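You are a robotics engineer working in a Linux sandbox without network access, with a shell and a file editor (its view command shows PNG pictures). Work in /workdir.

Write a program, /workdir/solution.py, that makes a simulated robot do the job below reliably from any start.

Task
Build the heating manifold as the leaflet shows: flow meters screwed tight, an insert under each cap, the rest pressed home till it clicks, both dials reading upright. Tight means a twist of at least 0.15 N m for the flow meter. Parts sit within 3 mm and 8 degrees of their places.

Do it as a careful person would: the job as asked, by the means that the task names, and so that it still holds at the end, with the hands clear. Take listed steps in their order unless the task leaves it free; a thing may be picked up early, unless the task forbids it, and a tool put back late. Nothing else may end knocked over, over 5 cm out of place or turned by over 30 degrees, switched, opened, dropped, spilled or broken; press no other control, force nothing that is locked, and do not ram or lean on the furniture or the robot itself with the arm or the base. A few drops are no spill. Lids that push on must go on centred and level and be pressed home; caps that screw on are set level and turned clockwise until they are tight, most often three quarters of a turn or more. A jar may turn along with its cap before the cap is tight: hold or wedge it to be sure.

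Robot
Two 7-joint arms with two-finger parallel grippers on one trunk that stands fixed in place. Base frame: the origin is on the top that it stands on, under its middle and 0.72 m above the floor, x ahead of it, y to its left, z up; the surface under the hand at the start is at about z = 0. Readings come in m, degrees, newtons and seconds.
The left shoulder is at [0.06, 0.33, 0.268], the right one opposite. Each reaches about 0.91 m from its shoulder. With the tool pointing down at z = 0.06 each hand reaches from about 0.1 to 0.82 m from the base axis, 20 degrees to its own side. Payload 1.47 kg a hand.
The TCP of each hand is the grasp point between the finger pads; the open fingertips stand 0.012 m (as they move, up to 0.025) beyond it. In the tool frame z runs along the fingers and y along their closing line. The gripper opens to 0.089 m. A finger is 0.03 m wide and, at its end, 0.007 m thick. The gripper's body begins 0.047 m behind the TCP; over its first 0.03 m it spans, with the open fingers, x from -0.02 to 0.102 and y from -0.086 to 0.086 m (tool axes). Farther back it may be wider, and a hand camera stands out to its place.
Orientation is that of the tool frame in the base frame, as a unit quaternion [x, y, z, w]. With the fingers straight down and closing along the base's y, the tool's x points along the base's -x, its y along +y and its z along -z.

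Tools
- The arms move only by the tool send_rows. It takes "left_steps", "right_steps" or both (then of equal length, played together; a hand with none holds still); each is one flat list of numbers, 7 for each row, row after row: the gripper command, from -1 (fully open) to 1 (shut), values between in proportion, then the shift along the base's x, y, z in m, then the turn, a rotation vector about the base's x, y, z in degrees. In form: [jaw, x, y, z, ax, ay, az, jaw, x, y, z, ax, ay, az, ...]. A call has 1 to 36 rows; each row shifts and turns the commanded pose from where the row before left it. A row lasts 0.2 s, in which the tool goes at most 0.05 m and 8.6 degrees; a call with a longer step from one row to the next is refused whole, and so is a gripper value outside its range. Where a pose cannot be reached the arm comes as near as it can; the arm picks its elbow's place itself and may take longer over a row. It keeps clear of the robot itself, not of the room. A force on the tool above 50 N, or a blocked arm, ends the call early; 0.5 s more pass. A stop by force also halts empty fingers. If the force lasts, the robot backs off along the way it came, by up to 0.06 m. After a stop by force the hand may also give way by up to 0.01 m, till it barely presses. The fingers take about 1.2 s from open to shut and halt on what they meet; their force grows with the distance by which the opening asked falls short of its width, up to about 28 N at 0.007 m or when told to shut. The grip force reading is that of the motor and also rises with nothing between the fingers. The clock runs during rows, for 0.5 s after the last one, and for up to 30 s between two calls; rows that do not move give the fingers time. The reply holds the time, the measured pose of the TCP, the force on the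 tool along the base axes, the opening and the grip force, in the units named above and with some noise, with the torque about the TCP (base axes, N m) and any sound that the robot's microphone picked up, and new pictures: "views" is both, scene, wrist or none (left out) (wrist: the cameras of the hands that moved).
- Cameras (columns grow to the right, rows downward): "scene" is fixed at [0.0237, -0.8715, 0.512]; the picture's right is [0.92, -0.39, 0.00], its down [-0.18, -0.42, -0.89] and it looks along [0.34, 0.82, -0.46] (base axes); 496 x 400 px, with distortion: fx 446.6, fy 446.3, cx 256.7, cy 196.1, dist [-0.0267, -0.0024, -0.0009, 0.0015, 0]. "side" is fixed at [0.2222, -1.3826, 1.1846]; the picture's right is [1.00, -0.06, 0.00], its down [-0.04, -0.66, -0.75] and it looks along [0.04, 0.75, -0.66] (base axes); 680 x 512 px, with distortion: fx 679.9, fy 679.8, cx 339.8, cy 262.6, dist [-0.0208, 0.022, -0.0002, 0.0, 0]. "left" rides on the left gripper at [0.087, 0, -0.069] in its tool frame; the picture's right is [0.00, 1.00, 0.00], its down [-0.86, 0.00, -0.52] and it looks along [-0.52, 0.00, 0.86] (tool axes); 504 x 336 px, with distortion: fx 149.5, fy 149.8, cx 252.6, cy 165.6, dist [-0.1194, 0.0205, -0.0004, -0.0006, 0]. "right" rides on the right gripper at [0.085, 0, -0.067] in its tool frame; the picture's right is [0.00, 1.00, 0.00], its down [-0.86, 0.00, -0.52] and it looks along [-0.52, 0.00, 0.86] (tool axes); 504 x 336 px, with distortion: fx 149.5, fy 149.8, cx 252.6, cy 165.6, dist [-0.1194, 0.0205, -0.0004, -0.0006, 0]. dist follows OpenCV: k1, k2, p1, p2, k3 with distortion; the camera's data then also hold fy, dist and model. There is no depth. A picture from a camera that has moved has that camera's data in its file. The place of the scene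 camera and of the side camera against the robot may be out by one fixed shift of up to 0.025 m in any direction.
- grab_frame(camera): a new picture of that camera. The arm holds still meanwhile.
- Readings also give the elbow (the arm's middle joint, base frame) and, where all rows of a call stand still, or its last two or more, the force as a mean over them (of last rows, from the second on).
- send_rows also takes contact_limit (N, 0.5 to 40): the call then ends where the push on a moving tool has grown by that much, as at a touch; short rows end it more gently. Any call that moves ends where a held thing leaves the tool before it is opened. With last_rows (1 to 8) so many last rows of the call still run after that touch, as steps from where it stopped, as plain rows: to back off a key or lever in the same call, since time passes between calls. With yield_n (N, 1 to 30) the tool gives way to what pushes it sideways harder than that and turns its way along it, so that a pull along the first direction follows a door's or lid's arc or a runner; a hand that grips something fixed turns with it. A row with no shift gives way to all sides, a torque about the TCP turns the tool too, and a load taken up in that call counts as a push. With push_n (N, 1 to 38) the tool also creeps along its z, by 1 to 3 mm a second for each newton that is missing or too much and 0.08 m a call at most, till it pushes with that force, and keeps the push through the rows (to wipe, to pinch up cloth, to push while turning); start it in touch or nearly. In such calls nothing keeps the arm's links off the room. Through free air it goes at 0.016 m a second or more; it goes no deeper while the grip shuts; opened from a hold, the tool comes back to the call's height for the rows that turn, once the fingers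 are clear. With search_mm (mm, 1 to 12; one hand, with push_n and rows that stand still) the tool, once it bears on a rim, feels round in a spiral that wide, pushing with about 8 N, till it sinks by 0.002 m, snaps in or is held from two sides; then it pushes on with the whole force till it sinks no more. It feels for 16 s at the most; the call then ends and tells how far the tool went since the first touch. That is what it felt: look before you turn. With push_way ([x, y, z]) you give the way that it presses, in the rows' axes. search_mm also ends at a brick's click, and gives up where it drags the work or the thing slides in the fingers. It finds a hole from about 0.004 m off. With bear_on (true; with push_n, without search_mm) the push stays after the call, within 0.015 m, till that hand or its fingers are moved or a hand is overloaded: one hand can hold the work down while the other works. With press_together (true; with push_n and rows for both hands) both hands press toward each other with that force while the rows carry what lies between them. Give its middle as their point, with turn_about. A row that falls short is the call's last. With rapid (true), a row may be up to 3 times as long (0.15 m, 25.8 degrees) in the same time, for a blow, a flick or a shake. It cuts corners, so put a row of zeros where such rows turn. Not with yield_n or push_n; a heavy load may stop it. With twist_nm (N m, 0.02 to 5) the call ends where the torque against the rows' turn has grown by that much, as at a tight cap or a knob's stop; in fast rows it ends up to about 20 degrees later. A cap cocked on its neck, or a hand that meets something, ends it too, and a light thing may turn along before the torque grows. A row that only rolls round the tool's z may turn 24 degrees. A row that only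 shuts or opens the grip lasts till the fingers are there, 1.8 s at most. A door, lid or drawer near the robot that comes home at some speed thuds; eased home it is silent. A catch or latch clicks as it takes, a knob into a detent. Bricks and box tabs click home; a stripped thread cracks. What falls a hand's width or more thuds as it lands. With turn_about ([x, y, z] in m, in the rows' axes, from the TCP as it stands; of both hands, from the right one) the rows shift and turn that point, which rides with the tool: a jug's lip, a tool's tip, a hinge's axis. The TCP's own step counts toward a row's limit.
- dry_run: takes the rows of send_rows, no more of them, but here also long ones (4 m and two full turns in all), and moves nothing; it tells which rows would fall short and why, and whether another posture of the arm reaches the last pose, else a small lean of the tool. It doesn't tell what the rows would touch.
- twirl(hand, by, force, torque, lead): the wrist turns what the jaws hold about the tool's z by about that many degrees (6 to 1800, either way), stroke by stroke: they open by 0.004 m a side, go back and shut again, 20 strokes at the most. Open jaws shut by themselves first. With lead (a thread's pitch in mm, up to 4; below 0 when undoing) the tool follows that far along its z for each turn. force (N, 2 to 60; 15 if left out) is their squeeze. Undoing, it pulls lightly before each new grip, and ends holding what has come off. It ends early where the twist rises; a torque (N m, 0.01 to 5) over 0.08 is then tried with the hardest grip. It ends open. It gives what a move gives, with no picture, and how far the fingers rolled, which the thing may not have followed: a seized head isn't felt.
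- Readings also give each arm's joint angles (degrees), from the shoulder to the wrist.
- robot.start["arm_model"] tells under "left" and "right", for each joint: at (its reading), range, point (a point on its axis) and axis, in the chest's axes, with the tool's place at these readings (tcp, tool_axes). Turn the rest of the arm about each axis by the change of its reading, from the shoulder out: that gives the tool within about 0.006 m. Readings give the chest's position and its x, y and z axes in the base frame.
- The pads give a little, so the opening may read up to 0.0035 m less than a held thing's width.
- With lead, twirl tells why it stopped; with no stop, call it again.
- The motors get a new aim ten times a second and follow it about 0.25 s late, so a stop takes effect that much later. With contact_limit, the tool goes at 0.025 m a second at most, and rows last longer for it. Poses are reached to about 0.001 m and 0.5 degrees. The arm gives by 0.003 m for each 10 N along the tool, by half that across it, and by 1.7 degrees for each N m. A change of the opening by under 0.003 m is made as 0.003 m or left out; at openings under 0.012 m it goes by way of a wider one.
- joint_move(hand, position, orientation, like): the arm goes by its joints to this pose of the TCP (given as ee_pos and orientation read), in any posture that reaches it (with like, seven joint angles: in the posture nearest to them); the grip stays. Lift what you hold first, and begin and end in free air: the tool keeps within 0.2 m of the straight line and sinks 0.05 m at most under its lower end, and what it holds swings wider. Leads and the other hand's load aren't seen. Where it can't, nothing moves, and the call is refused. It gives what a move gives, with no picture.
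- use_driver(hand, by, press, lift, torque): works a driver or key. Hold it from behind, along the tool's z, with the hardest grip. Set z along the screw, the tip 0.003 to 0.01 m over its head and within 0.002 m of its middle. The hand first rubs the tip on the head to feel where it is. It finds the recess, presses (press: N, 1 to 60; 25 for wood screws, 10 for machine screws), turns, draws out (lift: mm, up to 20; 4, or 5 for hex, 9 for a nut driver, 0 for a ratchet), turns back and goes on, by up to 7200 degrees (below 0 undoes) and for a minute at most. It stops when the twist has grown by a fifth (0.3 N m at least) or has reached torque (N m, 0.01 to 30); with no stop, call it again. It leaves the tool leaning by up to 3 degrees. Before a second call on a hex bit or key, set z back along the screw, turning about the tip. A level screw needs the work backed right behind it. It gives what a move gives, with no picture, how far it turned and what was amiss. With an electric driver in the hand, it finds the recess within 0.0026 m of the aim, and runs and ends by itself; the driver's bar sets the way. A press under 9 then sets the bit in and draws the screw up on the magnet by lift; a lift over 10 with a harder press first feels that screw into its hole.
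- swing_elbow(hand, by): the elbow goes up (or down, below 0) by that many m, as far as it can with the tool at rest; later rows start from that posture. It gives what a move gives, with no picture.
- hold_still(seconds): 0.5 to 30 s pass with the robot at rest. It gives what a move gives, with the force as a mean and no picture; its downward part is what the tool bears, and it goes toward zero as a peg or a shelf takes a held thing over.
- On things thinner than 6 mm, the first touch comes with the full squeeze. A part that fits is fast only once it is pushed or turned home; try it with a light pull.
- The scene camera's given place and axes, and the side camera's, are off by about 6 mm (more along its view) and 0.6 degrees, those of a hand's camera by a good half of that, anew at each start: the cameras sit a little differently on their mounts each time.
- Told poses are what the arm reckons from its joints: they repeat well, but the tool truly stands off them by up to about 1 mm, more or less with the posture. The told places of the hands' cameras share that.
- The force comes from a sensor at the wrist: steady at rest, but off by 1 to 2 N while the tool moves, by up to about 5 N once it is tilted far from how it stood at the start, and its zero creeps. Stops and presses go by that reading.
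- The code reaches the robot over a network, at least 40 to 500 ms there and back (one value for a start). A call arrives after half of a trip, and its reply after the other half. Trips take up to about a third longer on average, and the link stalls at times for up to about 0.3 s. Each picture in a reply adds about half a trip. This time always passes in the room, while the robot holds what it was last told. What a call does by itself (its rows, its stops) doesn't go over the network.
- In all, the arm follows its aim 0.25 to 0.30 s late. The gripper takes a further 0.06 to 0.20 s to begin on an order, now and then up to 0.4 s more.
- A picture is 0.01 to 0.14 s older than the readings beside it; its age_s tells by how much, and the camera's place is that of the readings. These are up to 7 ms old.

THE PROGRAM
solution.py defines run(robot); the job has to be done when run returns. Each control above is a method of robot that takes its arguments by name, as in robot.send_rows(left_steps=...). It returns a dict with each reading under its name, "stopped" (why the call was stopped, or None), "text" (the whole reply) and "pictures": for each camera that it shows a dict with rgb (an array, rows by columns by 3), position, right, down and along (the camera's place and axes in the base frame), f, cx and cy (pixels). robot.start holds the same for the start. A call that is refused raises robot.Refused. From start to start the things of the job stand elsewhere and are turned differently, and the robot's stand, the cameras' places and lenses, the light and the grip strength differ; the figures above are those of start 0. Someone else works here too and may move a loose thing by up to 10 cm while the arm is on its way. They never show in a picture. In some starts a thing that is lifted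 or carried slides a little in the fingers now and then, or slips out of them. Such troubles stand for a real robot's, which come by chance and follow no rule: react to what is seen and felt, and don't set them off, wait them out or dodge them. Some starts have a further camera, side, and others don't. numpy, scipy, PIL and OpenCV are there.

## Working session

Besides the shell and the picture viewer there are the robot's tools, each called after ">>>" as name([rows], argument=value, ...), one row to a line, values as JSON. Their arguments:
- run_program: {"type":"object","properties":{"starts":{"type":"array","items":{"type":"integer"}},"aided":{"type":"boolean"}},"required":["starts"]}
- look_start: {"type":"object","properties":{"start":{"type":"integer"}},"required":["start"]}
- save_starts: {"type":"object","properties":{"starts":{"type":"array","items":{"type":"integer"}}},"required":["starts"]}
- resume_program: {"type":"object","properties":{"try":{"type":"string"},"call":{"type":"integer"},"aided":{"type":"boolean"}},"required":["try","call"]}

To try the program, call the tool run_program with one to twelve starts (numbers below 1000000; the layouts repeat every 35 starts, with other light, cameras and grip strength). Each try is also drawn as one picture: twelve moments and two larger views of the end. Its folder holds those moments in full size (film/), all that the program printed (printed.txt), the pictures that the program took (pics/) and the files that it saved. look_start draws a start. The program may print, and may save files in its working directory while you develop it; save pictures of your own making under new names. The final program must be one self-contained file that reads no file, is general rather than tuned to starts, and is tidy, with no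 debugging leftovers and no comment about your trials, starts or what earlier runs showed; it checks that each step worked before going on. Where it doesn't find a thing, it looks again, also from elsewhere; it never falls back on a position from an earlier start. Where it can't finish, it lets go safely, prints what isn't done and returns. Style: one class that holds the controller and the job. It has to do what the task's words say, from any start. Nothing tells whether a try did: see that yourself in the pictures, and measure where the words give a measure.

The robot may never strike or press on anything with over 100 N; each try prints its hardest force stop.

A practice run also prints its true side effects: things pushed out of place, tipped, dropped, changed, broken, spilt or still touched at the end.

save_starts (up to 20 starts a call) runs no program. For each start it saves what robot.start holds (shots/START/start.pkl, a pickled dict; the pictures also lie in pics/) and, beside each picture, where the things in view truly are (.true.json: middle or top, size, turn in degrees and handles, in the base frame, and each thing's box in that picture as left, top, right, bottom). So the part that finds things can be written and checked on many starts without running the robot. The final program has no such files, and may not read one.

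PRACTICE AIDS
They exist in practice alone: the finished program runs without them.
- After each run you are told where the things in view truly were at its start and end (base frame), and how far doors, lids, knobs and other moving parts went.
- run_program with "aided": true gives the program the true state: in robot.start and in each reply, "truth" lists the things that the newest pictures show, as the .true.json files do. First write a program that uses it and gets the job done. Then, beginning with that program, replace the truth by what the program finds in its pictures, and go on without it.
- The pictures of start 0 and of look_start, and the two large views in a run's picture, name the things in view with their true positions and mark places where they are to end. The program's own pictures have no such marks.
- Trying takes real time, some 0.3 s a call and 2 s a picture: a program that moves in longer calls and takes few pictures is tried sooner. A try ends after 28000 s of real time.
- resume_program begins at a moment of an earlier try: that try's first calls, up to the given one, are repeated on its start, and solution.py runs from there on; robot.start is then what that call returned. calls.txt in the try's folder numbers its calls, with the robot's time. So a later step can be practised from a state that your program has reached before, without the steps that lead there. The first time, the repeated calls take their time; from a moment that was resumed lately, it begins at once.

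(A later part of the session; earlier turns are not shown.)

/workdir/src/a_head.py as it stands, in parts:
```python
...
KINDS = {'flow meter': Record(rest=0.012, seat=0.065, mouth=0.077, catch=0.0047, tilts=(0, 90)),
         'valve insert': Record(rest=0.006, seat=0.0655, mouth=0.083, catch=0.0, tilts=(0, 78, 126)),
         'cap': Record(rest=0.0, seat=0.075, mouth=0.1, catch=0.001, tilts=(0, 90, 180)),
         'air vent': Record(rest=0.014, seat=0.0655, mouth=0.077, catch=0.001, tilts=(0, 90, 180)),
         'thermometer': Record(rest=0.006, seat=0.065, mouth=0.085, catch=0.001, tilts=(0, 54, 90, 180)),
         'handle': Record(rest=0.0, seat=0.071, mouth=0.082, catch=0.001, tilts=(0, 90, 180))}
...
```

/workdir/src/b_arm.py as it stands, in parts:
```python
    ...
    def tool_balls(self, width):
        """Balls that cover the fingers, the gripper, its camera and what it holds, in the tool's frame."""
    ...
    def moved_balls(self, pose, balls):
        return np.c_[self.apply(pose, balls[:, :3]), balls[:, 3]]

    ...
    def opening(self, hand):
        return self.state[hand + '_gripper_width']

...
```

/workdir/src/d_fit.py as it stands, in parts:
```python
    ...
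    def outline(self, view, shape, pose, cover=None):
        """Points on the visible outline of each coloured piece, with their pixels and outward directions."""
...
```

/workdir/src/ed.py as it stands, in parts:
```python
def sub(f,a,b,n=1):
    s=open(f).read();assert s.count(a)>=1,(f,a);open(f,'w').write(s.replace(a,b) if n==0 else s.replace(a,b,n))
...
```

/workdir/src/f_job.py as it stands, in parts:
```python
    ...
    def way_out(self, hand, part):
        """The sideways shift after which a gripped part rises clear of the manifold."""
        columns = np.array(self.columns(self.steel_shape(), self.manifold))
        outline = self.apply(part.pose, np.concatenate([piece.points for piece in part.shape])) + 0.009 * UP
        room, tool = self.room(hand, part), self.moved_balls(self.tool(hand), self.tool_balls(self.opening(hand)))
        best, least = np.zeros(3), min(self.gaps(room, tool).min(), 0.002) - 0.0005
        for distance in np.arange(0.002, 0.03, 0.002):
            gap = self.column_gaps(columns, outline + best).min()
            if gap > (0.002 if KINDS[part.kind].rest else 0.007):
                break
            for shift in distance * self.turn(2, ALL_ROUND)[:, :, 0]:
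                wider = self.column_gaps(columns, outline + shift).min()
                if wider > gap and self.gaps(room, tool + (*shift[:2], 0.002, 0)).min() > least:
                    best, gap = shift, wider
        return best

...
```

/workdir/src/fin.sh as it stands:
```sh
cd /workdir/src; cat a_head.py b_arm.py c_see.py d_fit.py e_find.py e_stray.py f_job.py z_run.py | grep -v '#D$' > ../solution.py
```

```bash
cd /workdir/src; cat b_arm.py; cat ed.py
```

```text
    # ---------------------------------------------------------------- the arms' model

    def frames(self, hand, joints):
        """The frames of the links, and last of the tool, for each row of joint angles."""
        joints = np.atleast_2d(joints)
        side = MIRROR[hand]
        frame = np.tile(self.pose(*(SHOULDER * (1, side, 1))), (len(joints), 1, 1))
        frames = [frame]
        for i, pivot in enumerate(PIVOTS):
            step = np.tile(np.eye(4), (len(joints), 1, 1))
            step[:, :3, :3] = self.turn(1, joints[:, i]) if i % 2 else self.turn(2, side * joints[:, i])
            step[:, :3, 3] = pivot - step[:, :3, :3] @ pivot
            frame = frame @ step
            frames.append(frame)
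        return frames + [frame @ self.pose(*TOOL_POINT, yaw=180)]

    def postures(self, hand, pose):
        """All postures that reach a pose, sampled along the last joint, and how awkward each one is."""
        side = MIRROR[hand]
        q7 = np.repeat(np.arange(-165, 165.1, 1.5), 4)
        wrist_way, shoulder_way = np.tile([1, 1, -1, -1], len(q7) // 4), np.tile([1, -1], len(q7) // 2)
        upper, fore = PIVOTS[3], PIVOTS[4] - PIVOTS[3]
        flange = pose[:3, :3] @ self.turn(2, 180 - side * q7)
        span = pose[:3, 3] - flange @ (TOOL_POINT - PIVOTS[5]) - SHOULDER * (1, side, 1)
        with np.errstate(invalid='ignore'):
            bend = ((span ** 2).sum(1) - upper @ upper - fore @ fore) / np.sqrt(4 * (upper @ upper) * (fore @ fore))
            q4 = np.degrees(np.arccos(bend) + np.arctan2(upper[0], upper[2]) - np.arctan2(fore[0], fore[2]))
            in_fore = self.turn(1, -q4) @ upper + fore
            in_flange = np.einsum('ni,nij->nj', span, flange)
            q6 = np.degrees(np.arctan2(-in_flange[:, 0], in_flange[:, 2])
                            + wrist_way * np.arccos(in_fore[:, 2] / np.hypot(in_flange[:, 0], in_flange[:, 2])))
            wrist = flange @ self.turn(1, -q6)
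            in_wrist = np.einsum('ni,nij->nj', span, wrist) * np.sign(in_fore[:, :1])
            q5 = np.degrees(np.arctan2(-in_wrist[:, 1], in_wrist[:, 0]))
            arm = wrist @ self.turn(2, -q5) @ self.turn(1, -q4)
            q2 = shoulder_way * np.degrees(np.arccos(arm[:, 2, 2]))
        q1 = np.degrees(np.arctan2(shoulder_way * arm[:, 1, 2], shoulder_way * arm[:, 0, 2]))
        q3 = np.degrees(np.arctan2(shoulder_way * arm[:, 2, 1], -shoulder_way * arm[:, 2, 0]))
        lean = np.degrees(np.abs(np.arcsin(arm[:, 2, 1])))
        # With the elbow in an upright plane, the first and the third joint share one turn: the first takes it all.
        upright = lean < 1.5
        q1 = np.where(upright, (q1 + q3 + 180) % 360 - 180, q1)
        q2 = np.where(upright, q2 * np.cos(np.radians(q3)), q2)
        q3 = np.where(upright, 0, q3)
        joints = np.c_[side * q1, q2, side * q3, q4, side * q5, (q6 + 180) % 360 - 180, q7]
        spare = np.minimum(joints - LOWEST, HIGHEST - joints)
        cost = lean + 0.3 * np.abs(q3) + 0.2 * np.abs(q5) + np.maximum(10 - spare, 0).sum(1)
        good = np.all(spare > 0, axis=1) & (lean < 40) & (np.abs(q1) < 150)
        return joints[good], cost[good]

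    @staticmethod
    def reach(hand, point):
        """How far a point lies from an arm's base, seen from above."""
        return np.linalg.norm(point[:2] - SHOULDER[:2] * (1, MIRROR[hand]))

    def posture_near(self, hand, pose, like):
        joints, cost = self.postures(hand, pose)
        return joints[np.argmin(np.abs(joints - like).sum(1) + cost)] if len(joints) else None

    def arm_balls(self, hand, joints):
        """Balls that cover the links, as x, y, z and radius, for each row of joint angles."""
        frames = self.frames(hand, joints)
        balls = []
        for index, first, last, radius in LINKS:
            local = np.linspace(first, last, 4) * (1, MIRROR[hand], 1)
            centres = local @ frames[index][:, :3, :3].transpose(0, 2, 1) + frames[index][:, None, :3, 3]
            balls.append(np.concatenate([centres, np.full(centres.shape[:2] + (1,), radius)], 2))
        return np.concatenate(balls, 1)

    @staticmethod
    def fingertip(width):
        """How far the fingertips stand beyond the TCP at an opening."""
        return 0.0255 - 0.013 * (width / FULL_OPENING) ** 3

    def tool_balls(self, width):
        """Balls that cover the fingers, the gripper, its camera and what it holds, in the tool's frame."""
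        tip = self.fingertip(width)
        profile = [(0, 0), (0.0075, 0), (0.0075, 0.009), (0, 0.018), (0.0115, 0.018), (0.0115, 0.029), (0.017, 0.04),
                   (0.027, 0.052), (0.037, 0.064)]
        balls = [(x, side * (width / 2 + out), tip - back, 0.0005 + 0.05 * back)
                 for x in np.linspace(-FINGER_HALF, FINGER_HALF, 7) for side in (-1, 1) for out, back in profile]
        return np.array(balls + [(0, side * (width / 2 + 0.036), tip - 0.074, 0.012) for side in (-1, 1)] + BODY)

    def moved_balls(self, pose, balls):
        return np.c_[self.apply(pose, balls[:, :3]), balls[:, 3]]

    def part_balls(self, part, pose):
        points = np.concatenate([piece.points[::max(1, len(piece.points) // 16)] for piece in part.shape])
        return np.c_[self.apply(pose, points), np.zeros(len(points))]

    # ---------------------------------------------------------------- the room's model

    def columns(self, shape, pose):
        """Upright columns that hold a thing: x, y, yaw, two half widths, the corners' radius and the top."""
        if pose[2, 2] < 0.98:
            points = self.apply(pose, np.concatenate([piece.points for piece in shape]))
            (x, y), size, yaw = cv2.minAreaRect((1000 * points[:, :2]).astype(np.float32))
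            return [(x / 1000, y / 1000, yaw, size[0] / 2000, size[1] / 2000, 0, points[:, 2].max())]
        return [(*self.apply(pose, (x, y, 0))[:2], self.yaw(pose), a, b, radius, top + pose[2, 3])
                for x, y, a, b, radius, top in (piece.column for piece in shape)]

    def room(self, hand, without=None):
        """What this hand has to keep clear of."""
        columns = TRUNK + self.blocks
        if self.manifold is not None:
            columns += self.columns(self.steel_shape() + self.brass_shape(), self.manifold)
        for part in self.parts:
            if part is not without and part is not self.held:
                columns += self.columns(part.shape, part.pose)
        other = self.other(hand)
        joints = self.joints(other) if self.active is None else PARKED
        tool = self.moved_balls(self.frames(other, joints)[-1][0], self.tool_balls(FULL_OPENING)[::7])
        return Record(columns=np.array(columns), balls=np.r_[self.arm_balls(other, joints)[0], tool])

    @staticmethod
    def column_gaps(columns, points):
        """The gap from each point (rows) to each column."""
        x, y, z = points.T[:, :, None]
        cx, cy, yaw, a, b, corner, top = columns.T
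        cos, sin = np.cos(np.radians(yaw)), np.sin(np.radians(yaw))
        aside = np.hypot(np.maximum(np.abs((x - cx) * cos + (y - cy) * sin) - a, 0),
                         np.maximum(np.abs((y - cy) * cos - (x - cx) * sin) - b, 0)) - corner
        above = z - top
        return np.where((aside > 0) & (above > 0), np.hypot(aside, above), np.maximum(aside, above))

    def leaflet_gaps(self, points):
        """The gap from each point to the leaflet, which leans back from its lower edge."""
        if self.leaflet is None:
            return np.ones(len(points))
        x, y, z = self.apply(np.linalg.inv(self.leaflet), points).T
        lean = np.radians(LEAFLET_LEAN)
        sides = np.array([z * np.sin(lean) - x * np.cos(lean), np.abs(y) - LEAFLET_HALF, z - LEAFLET_HEIGHT])
        return np.linalg.norm(np.maximum(sides, 0), axis=0) + np.minimum(sides.max(0), 0) - 0.004 - 0.03 * z

    def gaps(self, room, balls, bases=True):
        """The gap from each ball (rows) to each thing in the room."""
        balls = balls.reshape(-1, 4)
        x, y, z, radius = balls.T[:, :, None]
        things = self.column_gaps(np.r_[room.columns, BASES] if bases else room.columns, balls[:, :3])
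        ox, oy, oz, size = room.balls.T
        other_arm = (np.sqrt((x - ox) ** 2 + (y - oy) ** 2 + (z - oz) ** 2) - size).min(1, keepdims=True) - 0.015
        walls = np.minimum(self.left_edge - y, self.far_edge - x) - 0.3 * radius
        return np.c_[things, z, walls, self.leaflet_gaps(balls[:, :3]), other_arm] - radius

    def carried_balls(self, hand):
        balls = self.tool_balls(self.opening(hand))
        if self.held is not None and hand == self.active:
            balls = np.r_[balls, self.part_balls(self.held, self.held.hold)]
        return balls

    def clearance(self, hand, joints, room, tool):
        """The least gap between the room and an arm, for each row of joint angles."""
        poses = self.frames(hand, joints)[-1]
        arm = self.arm_balls(hand, joints)
        gripper = np.array([self.moved_balls(pose, tool) for pose in poses])
        return np.min([self.gaps(room, balls, bases).reshape(len(poses), -1).min(1)
                       for balls, bases in ((arm[:, :12], False), (arm[:, 12:], True), (gripper, True))], axis=0)

    # ---------------------------------------------------------------- moving

    @staticmethod
    def other(hand):
        return 'left' if hand == 'right' else 'right'

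    def joints(self, hand):
        return np.array(self.state[hand + '_joint angles'], float)

    def opening(self, hand):
        return self.state[hand + '_gripper_width']

    def force(self, hand):
        return np.array(self.state[hand + '_wrist_force'], float)

    def tool(self, hand):
        pose = self.pose(*self.state[hand + '_ee_pos'])
        pose[:3, :3] = Rotation.from_quat(self.state[hand + '_orientation']).as_matrix()
        return pose

    def call(self, control, **arguments):
        """Runs one of the robot's controls and keeps its readings."""
        reply = getattr(self.robot, control)(**arguments)
        self.state.update(reply)
        self.clicked |= any(sound in str(reply.get('heard')) for sound in ('snap', 'click'))
        self.debug(control, arguments, reply)  #D
        return reply

    def rows(self, hand, steps, **options):
        flat = [float(value) for step in steps for value in (self.jaw[hand], *step)]
        return self.call('send_rows', **{hand + '_steps': flat}, **options)

    def set_jaws(self, hand, width):
        jaw = float(np.clip(1 - 2 * width / FULL_OPENING, -1, 1))
        if jaw != self.jaw[hand]:
            self.jaw[hand] = jaw
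            self.rows(hand, np.zeros((1, 6)))

    def glide(self, hand, poses, step=0.025, exact=False, **options):
        """Takes the tool in straight lines through poses near by, and tells whether it got to the last one."""
        steps, now = [], self.tool(hand)
        for pose in poses:
            shift, twist = self.difference(now, pose)
            count = int(np.ceil(max(np.linalg.norm(shift) / step, np.linalg.norm(twist) / 4, 1)))
            steps += [np.r_[shift, twist] / count] * count
            now = pose
        for first in range(0, len(steps), 36):
            if self.rows(hand, steps[first:first + 36], **options)['stopped']:
                return False
        if exact and not self.alike(self.tool(hand), now, 0.0008, 0.8):
            return self.glide(hand, [now], step, **options)
        return self.alike(self.tool(hand), now, 0.003, 2)

    def bear(self, hand, force, idle):
        """Steps the tool so that it presses straight down with this force; idle is the reading with no touch."""
        axes = self.tool(hand)[:3, :3]
        step = -axes @ (GIVE * ((force * UP - self.force(hand) + idle) @ axes))
        self.rows(hand, [np.r_[step / 2, 0, 0, 0]] * 2 + [np.zeros(6)] * 2)

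    def way_is_free(self, hand, first, last, room, tool, margin):
        """Whether the joints can run evenly from one posture to another."""
        path = np.linspace(first, last, int(np.clip(np.abs(last - first).max() / 3, 8, 40)))
        points = self.frames(hand, path)[-1][:, :3, 3]
        stray = np.linalg.norm(points - np.linspace(points[0], points[-1], len(points)), axis=1)
        if stray.max() > 0.18 or points[:, 2].min() < min(points[0, 2], points[-1, 2]) - 0.04:
            return False
        gaps = self.clearance(hand, path, room, tool)
        away = np.minimum(np.linalg.norm(points - points[0], axis=1), np.linalg.norm(points - points[-1], axis=1))
        needed = np.minimum(min(gaps[0], gaps[-1], 0.01) - 0.002 + 8 * margin * away, margin)
        return bool(np.all(gaps > needed) and gaps.min() > min(gaps[0] - 0.002, 0))

    def waypoints(self, hand, start, goal):
        """Postures that a way may lead through: raised ones, ones with the elbow opened, and the last ones visited."""
        nodes = [(start + goal) / 2 - (0, by, 0, 0, 0, -by, 0) for by in (15, 35)]
        for joints in (start, goal):
            pose = self.frames(hand, joints)[-1][0]
            nodes += [self.posture_near(hand, self.shifted(pose, lift * UP), joints) for lift in (0.06, 0.13)]
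            nodes += [joints - (0, by, 0, 0, 0, -by, 0) for by in (12, 30)]
            nodes += [np.r_[joints[0] + joints[2], -25, 0, elbow, joints[4], wrist, joints[6]]
                      for elbow, wrist in ((60, 60), (115, 85), (115, 20 if abs(joints[4]) < 90 else -20))]
        return [PARKED] + self.trail[hand][-3:] + [joints for joints in nodes if joints is not None]

    @staticmethod
    def first_leg(nodes, is_free):
        """Where the shortest way from node 0 to node 1 leads first; None where there is no way."""
        queue, done = [(0.0, [0])], set()
        while queue:
            cost, way = heapq.heappop(queue)
            if way[-1] in done or len(way) > 1 and not is_free(*way[-2:]):
                continue
            if way[-1] == 1:
                return way[1]
            done.add(way[-1])
            for i in set(range(len(nodes))) - done:
                first, last = nodes[way[-1]], nodes[i]
                # The wrist can't turn over while it is bent far, or while the elbow is folded.
                folded = max(np.max([first[[3, 5]], last[[3, 5]]] - np.array([140, 100])), 0)
                folded *= abs(first[4] - last[4]) > 45
                heapq.heappush(queue, (cost + 40 + np.linalg.norm(last - first) + 20 * folded, way + [i]))
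        return None

    def travel(self, hand, goal, pose=None):
        """Takes an arm through free air to a posture, and tells whether it got there."""
        room, tool = self.room(hand), self.carried_balls(hand)
        tool = np.r_[tool[:FINGER_BALLS:3], tool[FINGER_BALLS:]]
        nodes, checked, tried, margins = [self.joints(hand), goal], {}, [], [0.025, 0.025, 0.015, 0.008]

        def is_free(i, j):
            key = (nodes[i].tobytes(), j, margins[0])
            if key not in checked:
                checked[key] = self.way_is_free(hand, nodes[i], nodes[j], room, tool, margins[0])
            spent = any(j == to and (j > 1 or np.array_equal(start, nodes[i])) for start, to in tried)
            return checked[key] and not spent

        def add(postures):
            postures = np.clip(postures, LOWEST + 2, HIGHEST - 2)
            nodes.extend(postures[self.clearance(hand, postures, room, tool) > 0.003])

        add(self.waypoints(hand, *nodes))
        while margins and len(tried) < 16 and sum(to == 1 for _, to in tried) < 3:
            to = self.first_leg(nodes, is_free)
            if to is None:
                margins.pop(0)
                add(np.repeat([nodes[0], goal, (nodes[0] + goal) / 2], 10, 0)
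                    + self.dice.normal((0, -10, 0, 0, 0, 10, 0), (15, 12, 5, 15, 15, 20, 25), (30, 7)))
                continue
            tried.append((nodes[0], to))
            aim = pose if to == 1 and pose is not None else self.frames(hand, nodes[to])[-1][0]
            try:
                reply = self.call('joint_move', hand=hand, position=aim[:3, 3].tolist(), like=nodes[to].tolist(),
                                  orientation=Rotation.from_matrix(aim[:3, :3]).as_quat().tolist())
            except self.robot.Refused:
                self.log('REFUSED', nodes[0], nodes[to])  #D
                continue
            self.trail[hand].append(nodes[0])
            if reply['stopped'] or to == 1:
                return not reply['stopped']
            nodes[0] = self.joints(hand)
        self.log('NO WAY', hand, self.joints(hand), goal)  #D
        return False

    def park(self, hand):
        """Takes an arm to its parking place, rising a little where it finds no way; tells whether it got there."""
        for _ in range(4):
            if np.abs(self.joints(hand) - PARKED).max() < 25 or self.travel(hand, PARKED):
                return True
            self.glide(hand, [self.shifted(self.tool(hand), 0.04 * UP)], contact_limit=6)
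        return False

    def take_over(self, hand):
        """Parks the other arm, so that this one has the bench to itself."""
        if not self.park(self.other(hand)):
            raise RuntimeError(f'the {self.other(hand)} arm found no way to its parking place')
        self.active = hand

def sub(f,a,b,n=1):
    s=open(f).read();assert s.count(a)>=1,(f,a);open(f,'w').write(s.replace(a,b) if n==0 else s.replace(a,b,n))
def between(f,a,b,new):
    s=open(f).read();i=s.index(a);j=s.index(b,i) if b else len(s);open(f,'w').write(s[:i]+new+s[j:])
```

```bash
cd /workdir/src; cat e_stray.py
```

```text
    # ---------------------------------------------------------------- finding a fallen part

    def paint(self, view, pieces):
        """The hue that these pieces, each with its pose, give each pixel of a view."""
        canvas, origin = np.zeros_like(view.free), self.camera(view)[0]
        placed = [(HUES[piece.colour], self.apply(pose, piece.points)) for piece, pose in pieces]
        for hue, points in sorted(placed, key=lambda piece: -np.linalg.norm(piece[1].mean(0) - origin)):
            cv2.fillConvexPoly(canvas, cv2.convexHull(self.project(view, points).round().astype(np.int32)), hue)
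        return canvas

    def known_pieces(self):
        """All that is known to stand on the bench, piece by piece, with the poses."""
        stripes = [self.box(colour, (x + side, x + side), (y - 0.04, y + 0.04), (0.04, 0.052))
                   for colour, x in (('red', BAR), ('blue', -BAR)) for side in (-0.017, 0.017) for y in PORTS]
        outlets = [self.disc('brass', 0.0115, 0.004, 0.029, x, y) for x in (-BAR, BAR) for y in PORTS]
        feet = [self.disc('grey', radius + 0.008, 0, min(top, 0.1), x, y) for x, y, *_, radius, top in BASES + TRUNK]
        things = [(part.shape, part.pose) for part in self.parts]
        things += [(self.steel_shape(7) + self.brass_shape() + stripes + outlets, self.manifold), (feet, np.eye(4))]
        if self.leaflet is not None:
            ys, zs = np.linspace(-LEAFLET_HALF, LEAFLET_HALF, 9), np.linspace(0, LEAFLET_HEIGHT, 7)
            sheet = self.box('white', (0, 0.01), ys, zs)
            things.append(([sheet], self.leaflet @ self.pose(pitch=LEAFLET_LEAN)))
        return [(piece, pose) for shape, pose in things for piece in shape]

    def note_evidence(self, view, shape):
        """Rates for each hue how far a pixel speaks for a stray part or against it; what is known counts as nothing."""
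        maps, level, light = self.colour_maps(view), view.rgb.max(2) + 5, view.rgb @ np.float32((0.3, 0.6, 0.1))
        green = np.clip(((view.rgb[..., 1] - view.rgb[..., 0]) / level - 0.025) / 0.04, 0, 1 - maps['blue'])
        ground = np.maximum(green, maps['wood'] * (1 - maps['gilt']))
        ground_light = cv2.GaussianBlur(light * ground, (0, 0), 15) / (cv2.GaussianBlur(ground, (0, 0), 15) + 1e-6)
        shade = np.clip((0.6 - light / (ground_light + 1)) / 0.2, 0, 1)
        grey = 1 - np.max([ground, shade, maps['red'], maps['blue'], maps['gilt']], axis=0)
        glass = np.minimum(grey + maps['red'], 1)  # a sight glass lets its red head and float show through
        dip = self.dips(level) * (1 - ground)
        black = np.clip((0.8 - light / (ground_light + 1)) / 0.25, 0, 1 - ground)
        hues = np.array([0 * light, maps['red'], maps['blue'], maps['gilt'], grey, dip, glass, black])
        known, own = self.known_pieces(), HUES[shape[0].colour]
        view.open = view.free * (self.paint(view, known) == 0)
        steel = self.paint(view, [(piece, self.manifold) for piece in self.steel_shape(7)]) > 0  # it mirrors the bench
        view.evidence = (hues - (1 - hues) * np.maximum(ground * ~steel, 0.5 * view.open)) * view.free
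        for colour in ('red', 'blue', 'gilt', 'grey', 'glass'):
            hue, plain = HUES[colour], colour in ('grey', 'glass')
            alike = [(piece, pose) for piece, pose in known if plain or HUES[piece.colour] in (hue, HUES['glass'])]
            explained = cv2.dilate(self.paint(view, alike), np.ones((7, 7), np.uint8))
            view.evidence[hue] = np.minimum(view.evidence[hue], explained == 0)
        # A hollow is darker than the part all round it. It and a black knob weigh most: they tell which way is up.
        hollow = 3 * np.minimum(view.evidence[HUES['hollow']], self.dips(level, view.evidence[own] > 0.9))
        view.evidence[0], view.evidence[HUES['hollow']] = 0, hollow
        view.evidence[HUES['black']] = np.maximum(3 * view.evidence[HUES['black']], hollow)
        view.patches = view.evidence[own].clip(0)
        view.evidence[own] -= hollow.clip(0, 2) * (own != HUES['grey'])

    @staticmethod
    def dips(level, mask=1):
        """How surely each pixel is darker than those of the mask that enclose it."""
        rim = cv2.morphologyEx(level * mask, cv2.MORPH_CLOSE, cv2.getStructuringElement(cv2.MORPH_ELLIPSE, (35, 35)))
        return np.clip((0.8 - level / (rim + 1)) / 0.2, 0, 1)

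    def likeness(self, views, shape, pose):
        """How many pixels speak for a part in this pose, less those against it; and how many could."""
        score = area = 0
        for view in views:
            canvas = self.paint(view, [(piece, pose) for piece in shape])
            x, y, width, height = cv2.boundingRect(canvas)
            window = np.s_[..., max(y - 4, 0):y + height + 4, max(x - 4, 0):x + width + 4]
            hues, evidence = canvas[window], view.evidence[window]
            around = (cv2.dilate(hues, np.ones((7, 7), np.uint8)) > 0) & (hues == 0)
            score += np.take_along_axis(evidence, hues[None], 0).sum()
            score -= view.patches[window][around].sum()
            area += np.where(view.open[window], 1, 0.3)[hues > 0].sum()
        return score, area

    def lying(self, shape, x, y, z, yaw, tilt):
        """The pose of a part with the middle of its main piece at a point."""
        return self.pose(x, y, z, yaw, tilt) @ self.pose(*-shape[0].points.mean(0))

    def lying_height(self, shape, tilt):
        """How high the middle of a part's main piece is above what it lies on."""
        return -min(self.apply(self.lying(shape, 0, 0, 0, 0, tilt), piece.points)[:, 2].min() for piece in shape)

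    def stray_spots(self, views, middle, reach, heights, least=0.06):
        """Where the views show patches of a part's main colour that nothing explains, the likeliest first."""
        around = np.arange(-reach, reach, CELL)
        grid = np.array([self.plane(middle[0] + around, middle[1] + around, z) for z in heights])
        scores = np.zeros(grid.shape[:3])
        for view, (level, plane) in product(views, enumerate(grid)):
            patches = self.sample(view, view.patches, plane)
            surroundings = self.ring_mean(patches, 0.032, 0.044)
            scores[level] += cv2.GaussianBlur(patches, (0, 0), 5) - 2 * surroundings - heights[level]
        for _ in range(3):
            spot = grid.reshape(-1, 3)[scores.argmax()]
            if scores.max() > least and self.leaflet_gaps(spot[None])[0] > 0 and spot[1] < self.left_edge:
                self.best = scores.max()  #D
                yield spot
            scores[np.linalg.norm(grid[..., :2] - spot[:2], axis=3) < 0.04] = 0

    def fit_stray(self, views, kind, colour, spot):
        """How a part lies whose main piece is near a spot; None where the views don't bear that out."""
        shape, steepest = self.shape(kind, colour), max(KINDS[kind].tilts) + 25

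        def rated(numbers):
            x, y, z, yaw, tilt = *numbers[:4], np.clip(numbers[4], -steepest, steepest)
            numbers = x, y, max(z, self.lying_height(shape, tilt)), yaw, tilt
            return self.likeness(views, shape, self.lying(shape, *numbers))[0], *numbers

        def improved(best, spread):
            for shrink in np.linspace(1, 0.1, 100):
                best = max(best, rated(best[1:] + shrink * self.dice.normal(0, spread) * (self.dice.random(5) < 0.6)))
            return best

        def fitted(point, tilts, spread):
            for _ in range(2):
                turns = [rated((*point, yaw, tilt)) for yaw in ALL_ROUND for tilt in tilts]
                rival = max(turn for turn in turns if np.cos(np.radians(turn[4] - max(turns)[4])) < 0.4)
                best = max(improved(turn, spread) for turn in (max(turns), rival))
                point = best[1:4]
            return best

        rests = [(tilt, 0) for tilt in KINDS[kind].tilts]
        if spot[2] > KINDS[kind].seat and self.column_gaps(self.cover(), spot[None] * (1, 1, 0)).min() < 0.01:
            rests += [(0, KINDS[kind].seat + KINDS[kind].catch)]
        elif self.on_block(spot, 0.01):
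            rests += [(tilt, BLOCK_TOP) for tilt in KINDS[kind].tilts] + [(0, KINDS[kind].rest)]
        fits = [fitted((*spot[:2], support + self.lying_height(shape, tilt)), [tilt], (0.004, 0.004, 0, 15, 0))
                for tilt, support in rests]
        plain = odd = max(fits)
        # Close to other things, it may also lean on them.
        if self.column_gaps(self.room(self.active).columns, spot[None] * (1, 1, 0)).min() < 0.03:
            spread = (0.003, 0.003, 0.004, 12, 12)
            odd = max(improved(plain, spread), fitted(spot, range(0, steepest, 30), spread))
        score, *middle, yaw, tilt = odd if odd[0] > 1.15 * plain[0] else plain
        tilt = (tilt + 180) % 360 - 180
        pose = self.lying(shape, *middle, yaw + 180 * (tilt < 0), abs(tilt))
        share = score / max(self.likeness(views, shape, pose)[1], 1)
        self.log('stray', kind, np.array(plain[1:4]), np.array(plain[4:]), round(float(plain[0])), np.array(odd[1:4]), np.array(odd[4:]), round(float(odd[0])), float(share))  #D
        self.info = (plain, odd, sorted(fits), share)  #D
        if share < 0.3:
            return None
        return Record(kind=kind, colour=colour, shape=shape, pose=pose, tilt=abs(tilt) if abs(tilt) > 6 else 0,
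                      fitted=False, astray=True, view=None, distance=1)

    def examine(self, kind, colour, spot, views):
        """Looks at a spot from close by and from two sides; gives the fallen part that lies there, if any."""
        close = []
        for share, height, _ in product((0.85, 0.6, 0.3, 0), (0.125, 0.17, 0.21), range(2)):
            if len(close) < 2:
                close += filter(None, [self.view_of(spot, height, close, share)])
        for view in close:
            self.note_evidence(view, self.shape(kind, colour))
        views = views + close
        for middle in self.stray_spots(views, spot, 0.06, np.arange(0.01, 0.11, 0.008)):
            return self.fit_stray(views, kind, colour, middle) if len(views) > 1 else None
        return None

    def find_stray(self, job, spot):
        """Looks for a job's fallen part, from a spot on outwards."""
        kind, colour = job.kind, job.colour
        places = self.plane((0.2, 0.42), np.arange(-0.7, min(self.left_edge, 0.8), 0.2), 0).reshape(-1, 3)
        views, examined = [], []
        for place in [spot, spot, *sorted(places, key=lambda place: np.linalg.norm(place - spot))]:
            view = self.view_of(place, 0.2, views[-1:])
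            if view is None:
                continue
            # A grey part that has dropped into its own socket shows against the steel by its outline only.
            part = kind == 'air vent' and self.measure(view, kind, colour, job.seat, self.cover(), True)
            if part:
                return part
            views.append(view)
            self.note_bench(view)
            self.note_evidence(view, self.shape(kind, colour))
            least = 0.06 if len(views) == 2 else 0.18
            for patch in self.stray_spots([view], view.tool[:3, 3], 0.25, [0.02], least):
                if any(np.linalg.norm(patch - old) < 0.04 for old in examined):
                    continue
                self.log('patch', patch, float(self.best))  #D
                examined.append(patch)
                part = self.examine(kind, colour, patch, [view])
                if part:
                    return part
        return None
```

```bash
cd /workdir/src; mkdir -p ../bak/v23; cp a_head.py b_arm.py c_see.py d_fit.py e_find.py e_stray.py f_job.py ../bak/v23/
python - <<'E'
from ed import sub
sub('f_job.py','''        room, tool = self.room(hand, part), self.moved_balls(self.tool(hand), self.tool_balls(self.opening(hand)))
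        best, least''','''        if outline[:, 2].min() > KINDS[part.kind].seat - 0.005:  # it lies on the bars, or stands in its socket
            return np.zeros(3)
        room, tool = self.room(hand, part), self.moved_balls(self.tool(hand), self.tool_balls(self.opening(hand)))
        best, least''')
E
sed -n 194,211p f_job.py; ls ../runs | tail -12; grep -n "hold \|LET GO\|PUT DOWN\|place handle\|held" ../runs/041_start28/printed.txt | tail -50
```

```text
    def way_out(self, hand, part):
        """The sideways shift after which a gripped part rises clear of the manifold."""
        columns = np.array(self.columns(self.steel_shape(), self.manifold))
        outline = self.apply(part.pose, np.concatenate([piece.points for piece in part.shape])) + 0.009 * UP
        if outline[:, 2].min() > KINDS[part.kind].seat - 0.005:  # it lies on the bars, or stands in its socket
            return np.zeros(3)
        room, tool = self.room(hand, part), self.moved_balls(self.tool(hand), self.tool_balls(self.opening(hand)))
        best, least = np.zeros(3), min(self.gaps(room, tool).min(), 0.002) - 0.0005
        for distance in np.arange(0.002, 0.03, 0.002):
            gap = self.column_gaps(columns, outline + best).min()
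            if gap > (0.002 if KINDS[part.kind].rest else 0.007):
                break
            for shift in distance * self.turn(2, ALL_ROUND)[:, :, 0]:
                wider = self.column_gaps(columns, outline + shift).min()
                if wider > gap and self.gaps(room, tool + (*shift[:2], 0.002, 0)).min() > least:
                    best, gap = shift, wider
        return best

038_start13
038_start28
038_start3
038_start33
038_start8
039_start13
039_start3
040_start22
040_start28
040_start3
041_start28
041_start5
```

```bash
cd /workdir/runs; ls 041_start28 041_start5; grep -n "LET GO\|PUT DOWN" 041_start28/* 041_start5/* 2>/dev/null | head; cat ../src/y_log.py
```

```text
041_start28:
calls.txt
film
film.png
log.txt
pics
printed.txt
solution.py

041_start5:
calls.txt
film
film.png
log.txt
pics
printed.txt
solution.py
041_start28/log.txt:161:315.6 PUT DOWN flow meter
041_start28/log.txt:404:746.7 PUT DOWN valve insert
041_start28/log.txt:804:1163.0 PUT DOWN air vent
041_start28/log.txt:1161:1491.1 PUT DOWN handle
041_start28/log.txt:1162:1491.1 LET GO handle
041_start28/solution.py:1650:        self.log('PUT DOWN', part.kind)  #D
041_start28/solution.py:1661:        self.log('LET GO', self.held.kind)  #D
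041_start5/solution.py:1650:        self.log('PUT DOWN', part.kind)  #D
041_start5/solution.py:1661:        self.log('LET GO', self.held.kind)  #D
    def log(self, *words):  #D
        with np.printoptions(precision=4, suppress=True, linewidth=250), open('log.txt', 'a') as f:  #D
            print(self.state.get('clock'), *[w.round(1) if isinstance(w, np.ndarray) and np.abs(w).max() > 1 else round(w, 2) if isinstance(w, float) else w for w in words], file=f)  #D
  #D
    def debug(self, control, arguments, reply):  #D
        hand = arguments.get('hand') or ('left' if 'left_steps' in arguments else 'right')  #D
        self.calls = getattr(self, 'calls', 0) + 1  #D
        extra = {k: v for k, v in reply.items() if not k.startswith(('left', 'right', 'chest')) and k not in ('text', 'pictures', 'clock', 'truth', 'arm_model') and v is not None}  #D
        off = np.abs(self.joints(hand) - arguments['like']).max().round() if 'like' in arguments else ''  #D
        extra = {k[-22:]: re.sub(r'stopped in row \d+ \(\w+ hand\): |; the commanded pose is now the measured one', '', v) if isinstance(v, str) else v for k, v in extra.items() if not k.startswith('stopped in')}  #D
        control += str(arguments.get('push_n', '')) + 's' * ('search_mm' in arguments)  #D
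        self.log('   ', control, hand[0], self.tool(hand)[:3, 3], self.joints(hand).round().astype(int), off, 'F', reply.get(hand + '_wrist_force'), 'w', str(self.opening(hand)), extra or '')  #D
  #D
    def check(self, part, tag):  #D
        same = [t for t in getattr(self, 'truth', None) or [] if part.kind in t['name']]  #D
        if same:  #D
            mid = self.apply(part.pose, (0, 0, same[0]['size'][2] / 2))  #D
            t = min(same, key=lambda t: np.linalg.norm(t['centre'] - mid))  #D
            self.log('truth', tag, t['name'], 'err', ((mid - t['centre']) * 1000).round(1), 'yaw', round(float(self.yaw(part.pose)) - 90, 1), t['yaw'], 'tilt', t['tilt'])  #D
  #D
```

```bash
cd /workdir/runs; sed -n 1115,1200p 041_start28/log.txt | cut -c1-200; cat ../src/z_seat.py
```

```text
1468.6     joint_move l [0.3974 0.6075 0.2001] [ -39   -4   -1  127    0   58 -129] 1.0 F [0.2, -0.4, -0.7] w 0.066 {'stops so far': 1}
1468.6 view left
1468.6 patch [0.3954 0.5875 0.02  ] 0.56
1470.2     joint_move l [0.3944 0.6079 0.1246] [ -38    2   -1  133    0   45 -130] 1.0 F [0.1, -0.1, -0.3] w 0.066 {'stops so far': 1}
1470.2 view left
1473.0     joint_move l [0.3752 0.5879 0.1248] [-37  -3  -2 139   0  44 -39] 2.0 F [0.1, -0.2, -0.4] w 0.066 {'stops so far': 1}
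1473.0 view left
1473.0 stray handle [0.3955 0.5897 0.0135] [331.3   0. ] 1113 [0.3955 0.5897 0.0135] [331.3   0. ] 1113 0.87
1473.0 truth FOUND red handle err [  7.5 274.7 -71. ] yaw -118.7 -90.0 tilt 0
1473.0 plan left handle [0.3955 0.5897 0.    ] (0.016, -119, 15, 0) 114 [-37.5  -0.9  -0.  149.7 -21.6  18.7  43.5]
1476.7     send_rows l [0.3753 0.5881 0.1248] [-37  -3  -2 139   0  44 -39]  F [0.1, -0.3, -0.5] w 0.0281 {'stops so far': 1}
1479.2     joint_move l [0.3926 0.5857 0.0867] [-38  -1   1 150 -18  19  41] 3.0 F [-0.1, -0.3, -0.2] w 0.0281 {'stops so far': 1}
1479.2 view left
1479.2 truth hover red handle err [  7.5 273.6 -71. ] yaw -119.8 -90.0 tilt 0
1483.0     send_rows l [0.3926 0.5842 0.031 ] [-36   9  -4 150 -35   8  54]  F [-0.2, -0.5, -0.8] w 0.0281 {'stops so far': 1}
1483.0 view left
1483.0 low [1.3 0.1 0.4] 0.89 74 -29.83
1483.0 truth low red handle err [  8.3 274.8 -71. ] yaw -119.8 -90.0 tilt 0
1484.6     send_rows l [0.3926 0.5842 0.031 ] [-36   9  -4 150 -35   8  54]  F [0.0, -0.3, -0.6] w 0.0161 {'stops so far': 1}
1486.2     send_rows l [0.3934 0.5838 0.0728] [-38   1   0 150 -23  16  44]  F [-0.6, -0.1, -0.8] w 0.0161 {'stops so far': 1}
1486.2 place handle [0.2581 0.3148 0.071 ] 26 [ 28.7 -49.9  -8.3 171.7 -22.4  66.1 124.5]
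1488.6     joint_move l [0.258  0.3091 0.1329] [ 26 -50  -5 172 -20  66 123] 3.0 F [0.3, 0.1, -0.5] w 0.0161 {'stops so far': 1}
1488.6 view left
1488.6 truth held red handle err [-130.     0.1   30.9] yaw -89.9 -90.0 tilt 0
1488.6 hold 0 [-0.0796  0.8291  0.2752] 0.64
1488.6 hold -20 [-0.2 -3.   4.3] 0.7
1488.6 hold 20 [ 0.   2.9 -9.9] 0.65
1488.6 hold -40 [-0.3  2.3  2.2] 0.55
1488.6 hold 40 [ 0.1  4.9 -4.6] 0.59
1488.6 hold -60 [-0.3 -3.   8.9] 0.61
1488.6 hold 60 [-0.2  1.2 -0.3] 0.17
1488.6 place handle [0.2581 0.3148 0.071 ] 29 [ 35.1 -36.   -0.  166.3 -27.2  71.3 139.5]
1489.9     joint_move l [0.2576 0.3034 0.1339] [ 33 -37   2 166 -25  71 138] 2.0 F [-0.1, 0.1, -0.8] w 0.0161 {'stops so far': 1}
1489.9 view left
1489.9 truth held red handle err [-130.3    0.1   31.2] yaw -90.2 -90.0 tilt 0
1489.9 hold 0 [0.  1.  6.2] 0.77
1489.9 hold -20 [0.  2.1 4.8] 0.67
1489.9 hold 20 [ -0.    1.5 -10. ] 0.81
1489.9 place handle [0.2581 0.3148 0.071 ] 405 [ 26.7 -45.5  -0.  170.  -21.1  66.9 127.5]
1491.1     joint_move l [0.2574 0.3067 0.1352] [ 28 -46  -1 170 -21  67 127] 1.0 F [-0.2, 0.3, -0.6] w 0.0161 {'stops so far': 1}
1491.1 view left
1491.1 truth held red handle err [-130.7    0.2   30.9] yaw -90.1 -90.0 tilt 0
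1491.1 hold 0 [ 0.   2.8 -4.3] 0.74
1491.1 hold -20 [-0.1 -0.   3. ] 0.77
1491.1 hold 20 [  0.1   5.9 -15.3] 0.74
1491.1 hold -40 [-0.1  0.1  4.1] 0.82
1491.1 PUT DOWN handle
1491.1 LET GO handle
1493.4     send_rows l [0.2578 0.3066 0.107 ] [ 26 -41  -1 173 -22  60 129]  F [0.0, 0.1, 0.1] w 0.0161 {'stopped': "the force on the tool changed by as much as was asked; the commanded pose now lies 
1494.4     send_rows l [0.2577 0.3066 0.1069] [ 26 -41  -1 173 -22  60 129]  F [-0.2, -0.1, -0.2] w 0.0276 {'stops so far': 1}
1496.3     send_rows l [0.2582 0.3065 0.1355] [ 27 -46   0 170 -20  67 127]  F [-0.3, -0.3, -0.7] w 0.0276 {'stops so far': 1}
1497.6     joint_move l [0.3353 0.2762 0.1998] [ 11 -37   0 154   0  63 131] 1.0 F [0.0, -0.1, -0.4] w 0.0276 {'stops so far': 1}
1497.6 view left
1497.6 patch [0.2433 0.3102 0.02  ] 0.58
1502.5     joint_move l [0.2459 0.33   0.6286] [  0 -20   0  59   0 140   0] 1.0 F [-1.0, 0.5, -0.2] w 0.0276 {'stops so far': 1}
1505.0     joint_move r [ 0.3448 -0.1263  0.5486] [ 33  -8   1  70   1 118 -40] 2.0 F [-0.2, 1.0, -0.2] w 0.0 {'stops so far': 1}
1507.0     joint_move r [0.2633 0.2553 0.1703] [ 69  32   2  83  -1  65 -78] 2.0 F [-0.4, 0.7, -0.1] w 0.0 {'stops so far': 1}
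1507.0 view right
1510.5     joint_move r [0.2563 0.258  0.1698] [  61   33   14   82   -8   66 -163] 4.0 F [-0.3, 0.8, -0.3] w 0.0 {'stops so far': 1}
1510.5 view right
1510.5 stray handle [0.2577 0.3138 0.0855] [179.6   0. ] 1308 [0.2586 0.3143 0.0876] [-2.2 41.7] 1396 2.29
1510.5 truth FOUND red handle err [-130.3   -1.2    1. ] yaw 89.6 -90.0 tilt 0
1510.5 plan right handle [0.2577 0.3138 0.072 ] (0.016, -90, 0, 0) 44 [ 73.2  46.2   0.   61.8  -0.4  72.  -16.5]
1514.3     send_rows r [0.2564 0.258  0.1697] [  61   33   14   82   -8   66 -163]  F [-0.3, 0.7, -0.4] w 0.0281 {'stops so far': 1}
1518.1     joint_move r [0.2579 0.3136 0.1554] [ 74  46  -1  62   1  72 -17] 1.0 F [-0.1, 0.7, -0.2] w 0.0281 {'stops so far': 1}
1518.1 view right
1518.1 truth hover red handle err [-130.    -1.5    1. ] yaw 89.2 -90.0 tilt 0
1521.6     send_rows r [0.2582 0.3135 0.1005] [ 73  48  -1  67   1  65 -17]  F [-0.3, 0.5, -0.1] w 0.0281 {'stops so far': 1}
1521.6 view right
1521.6 low [0.344  0.3955 0.001 ] 0.71 72 179.26
1521.6 truth low red handle err [-129.6   -1.1    1. ] yaw 89.3 -90.0 tilt 0
1523.1     send_rows r [0.2581 0.3134 0.1005] [ 73  48  -1  67   1  65 -17]  F [-0.1, 0.5, -0.2] w 0.0161 {'stops so far': 1}
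1524.7     send_rows r [0.2578 0.3137 0.1429] [ 73  46  -1  63   0  70 -17]  F [-0.3, 0.6, -0.4] w 0.0161 {'stops so far': 1}
1524.7 place handle [0.2581 0.3148 0.071 ] 10 [ 74.3  47.7  -2.3  63.3   1.8  69.2 162. ]
1529.1     joint_move r [0.2578 0.3151 0.1303] [ 76  48  -5  63   4  69 161] 2.0 F [-0.3, 1.0, -0.3] w 0.0161 {'stops so far': 1}
1529.1 view right
1529.1 truth held red handle err [-130.2   -0.2   30.8] yaw -89.7 -90.0 tilt 0
1529.1 hold 0 [-1.  -0.8 -1.2] 0.82
1530.4     send_rows r [0.2586 0.3152 0.1159] [ 76  48  -5  64   4  68 161]  F [-0.1, 0.8, -0.3] w 0.0161 {'stops so far': 1}
1532.6     send_rows r [0.2578 0.3153 0.1007] [ 76  49  -5  65   4  66 161]  F [0.0, 0.7, 0.8] w 0.0161 {'stops so far': 1}
1534.0     send_rows r [0.258  0.3158 0.1005] [ 75  49  -2  65   2  66 162]  F [-0.2, -0.5, 4.1] w 0.0161 {'stops so far': 1}
1535.4     send_rows r [0.258  0.3157 0.1004] [ 75  49  -2  66   2  65 162]  F [-0.3, -1.4, 9.1] w 0.0161 {'stops so far': 1}
1536.8     send_rows r [0.258  0.3157 0.1003] [ 75  49  -2  66   2  65 162]  F [-1.5, -5.1, 14.8] w 0.0161 {'stops so far': 1}
1538.1     send_rows r [0.2584 0.3156 0.0995] [ 75  49  -2  66   2  65 162]  F [-2.3, -6.8, 19.6] w 0.0161 {'heard': 'snap', 'stops so far': 1}
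1538.1 pressed [-2.2 -7.6 19.9] True
1539.5     send_rows r [0.2584 0.3155 0.0994] [ 75  49  -2  66   2  64 162]  F [0.6, 3.0, 10.3] w 0.0161 {'stops so far': 1}

def run(robot):
    b=ManifoldBuilder(robot);rng=np.random.default_rng(int(abs(robot.start['pictures']['left']['rgb'].sum())%100000)+SEED)
    chosen={int(rng.choice(g)) for g in ((0,1,2,3),(4,5,6,7),(8,9,10,11),(12,13),(14,15),(16,17))}|{13}
    carry=b.carry
    def slipping(hand,job):
        k=[i for i,j in enumerate(b.jobs) if j is job]
        if not k or k[0] not in chosen: return carry(hand,job)
        chosen.remove(k[0]);part=b.held
        o=min(b.place_options(hand,job,part,part.hold,part.grip),key=lambda o:o.cost+0.05*np.linalg.norm(o.joints-b.joints(hand)))
        b.travel(hand,o.joints,b.shifted(o.hover,(*rng.normal(0,0.0012,2),0)))
        b.log('SLIP',job.kind,job.colour,b.tool(hand)[:3,3])
        b.set_jaws(hand,part.grip.width+0.006);b.call('hold_still',seconds=2);b.set_jaws(hand,0)
        return None,None
    b.carry=slipping;b.run()
SEED=2
```

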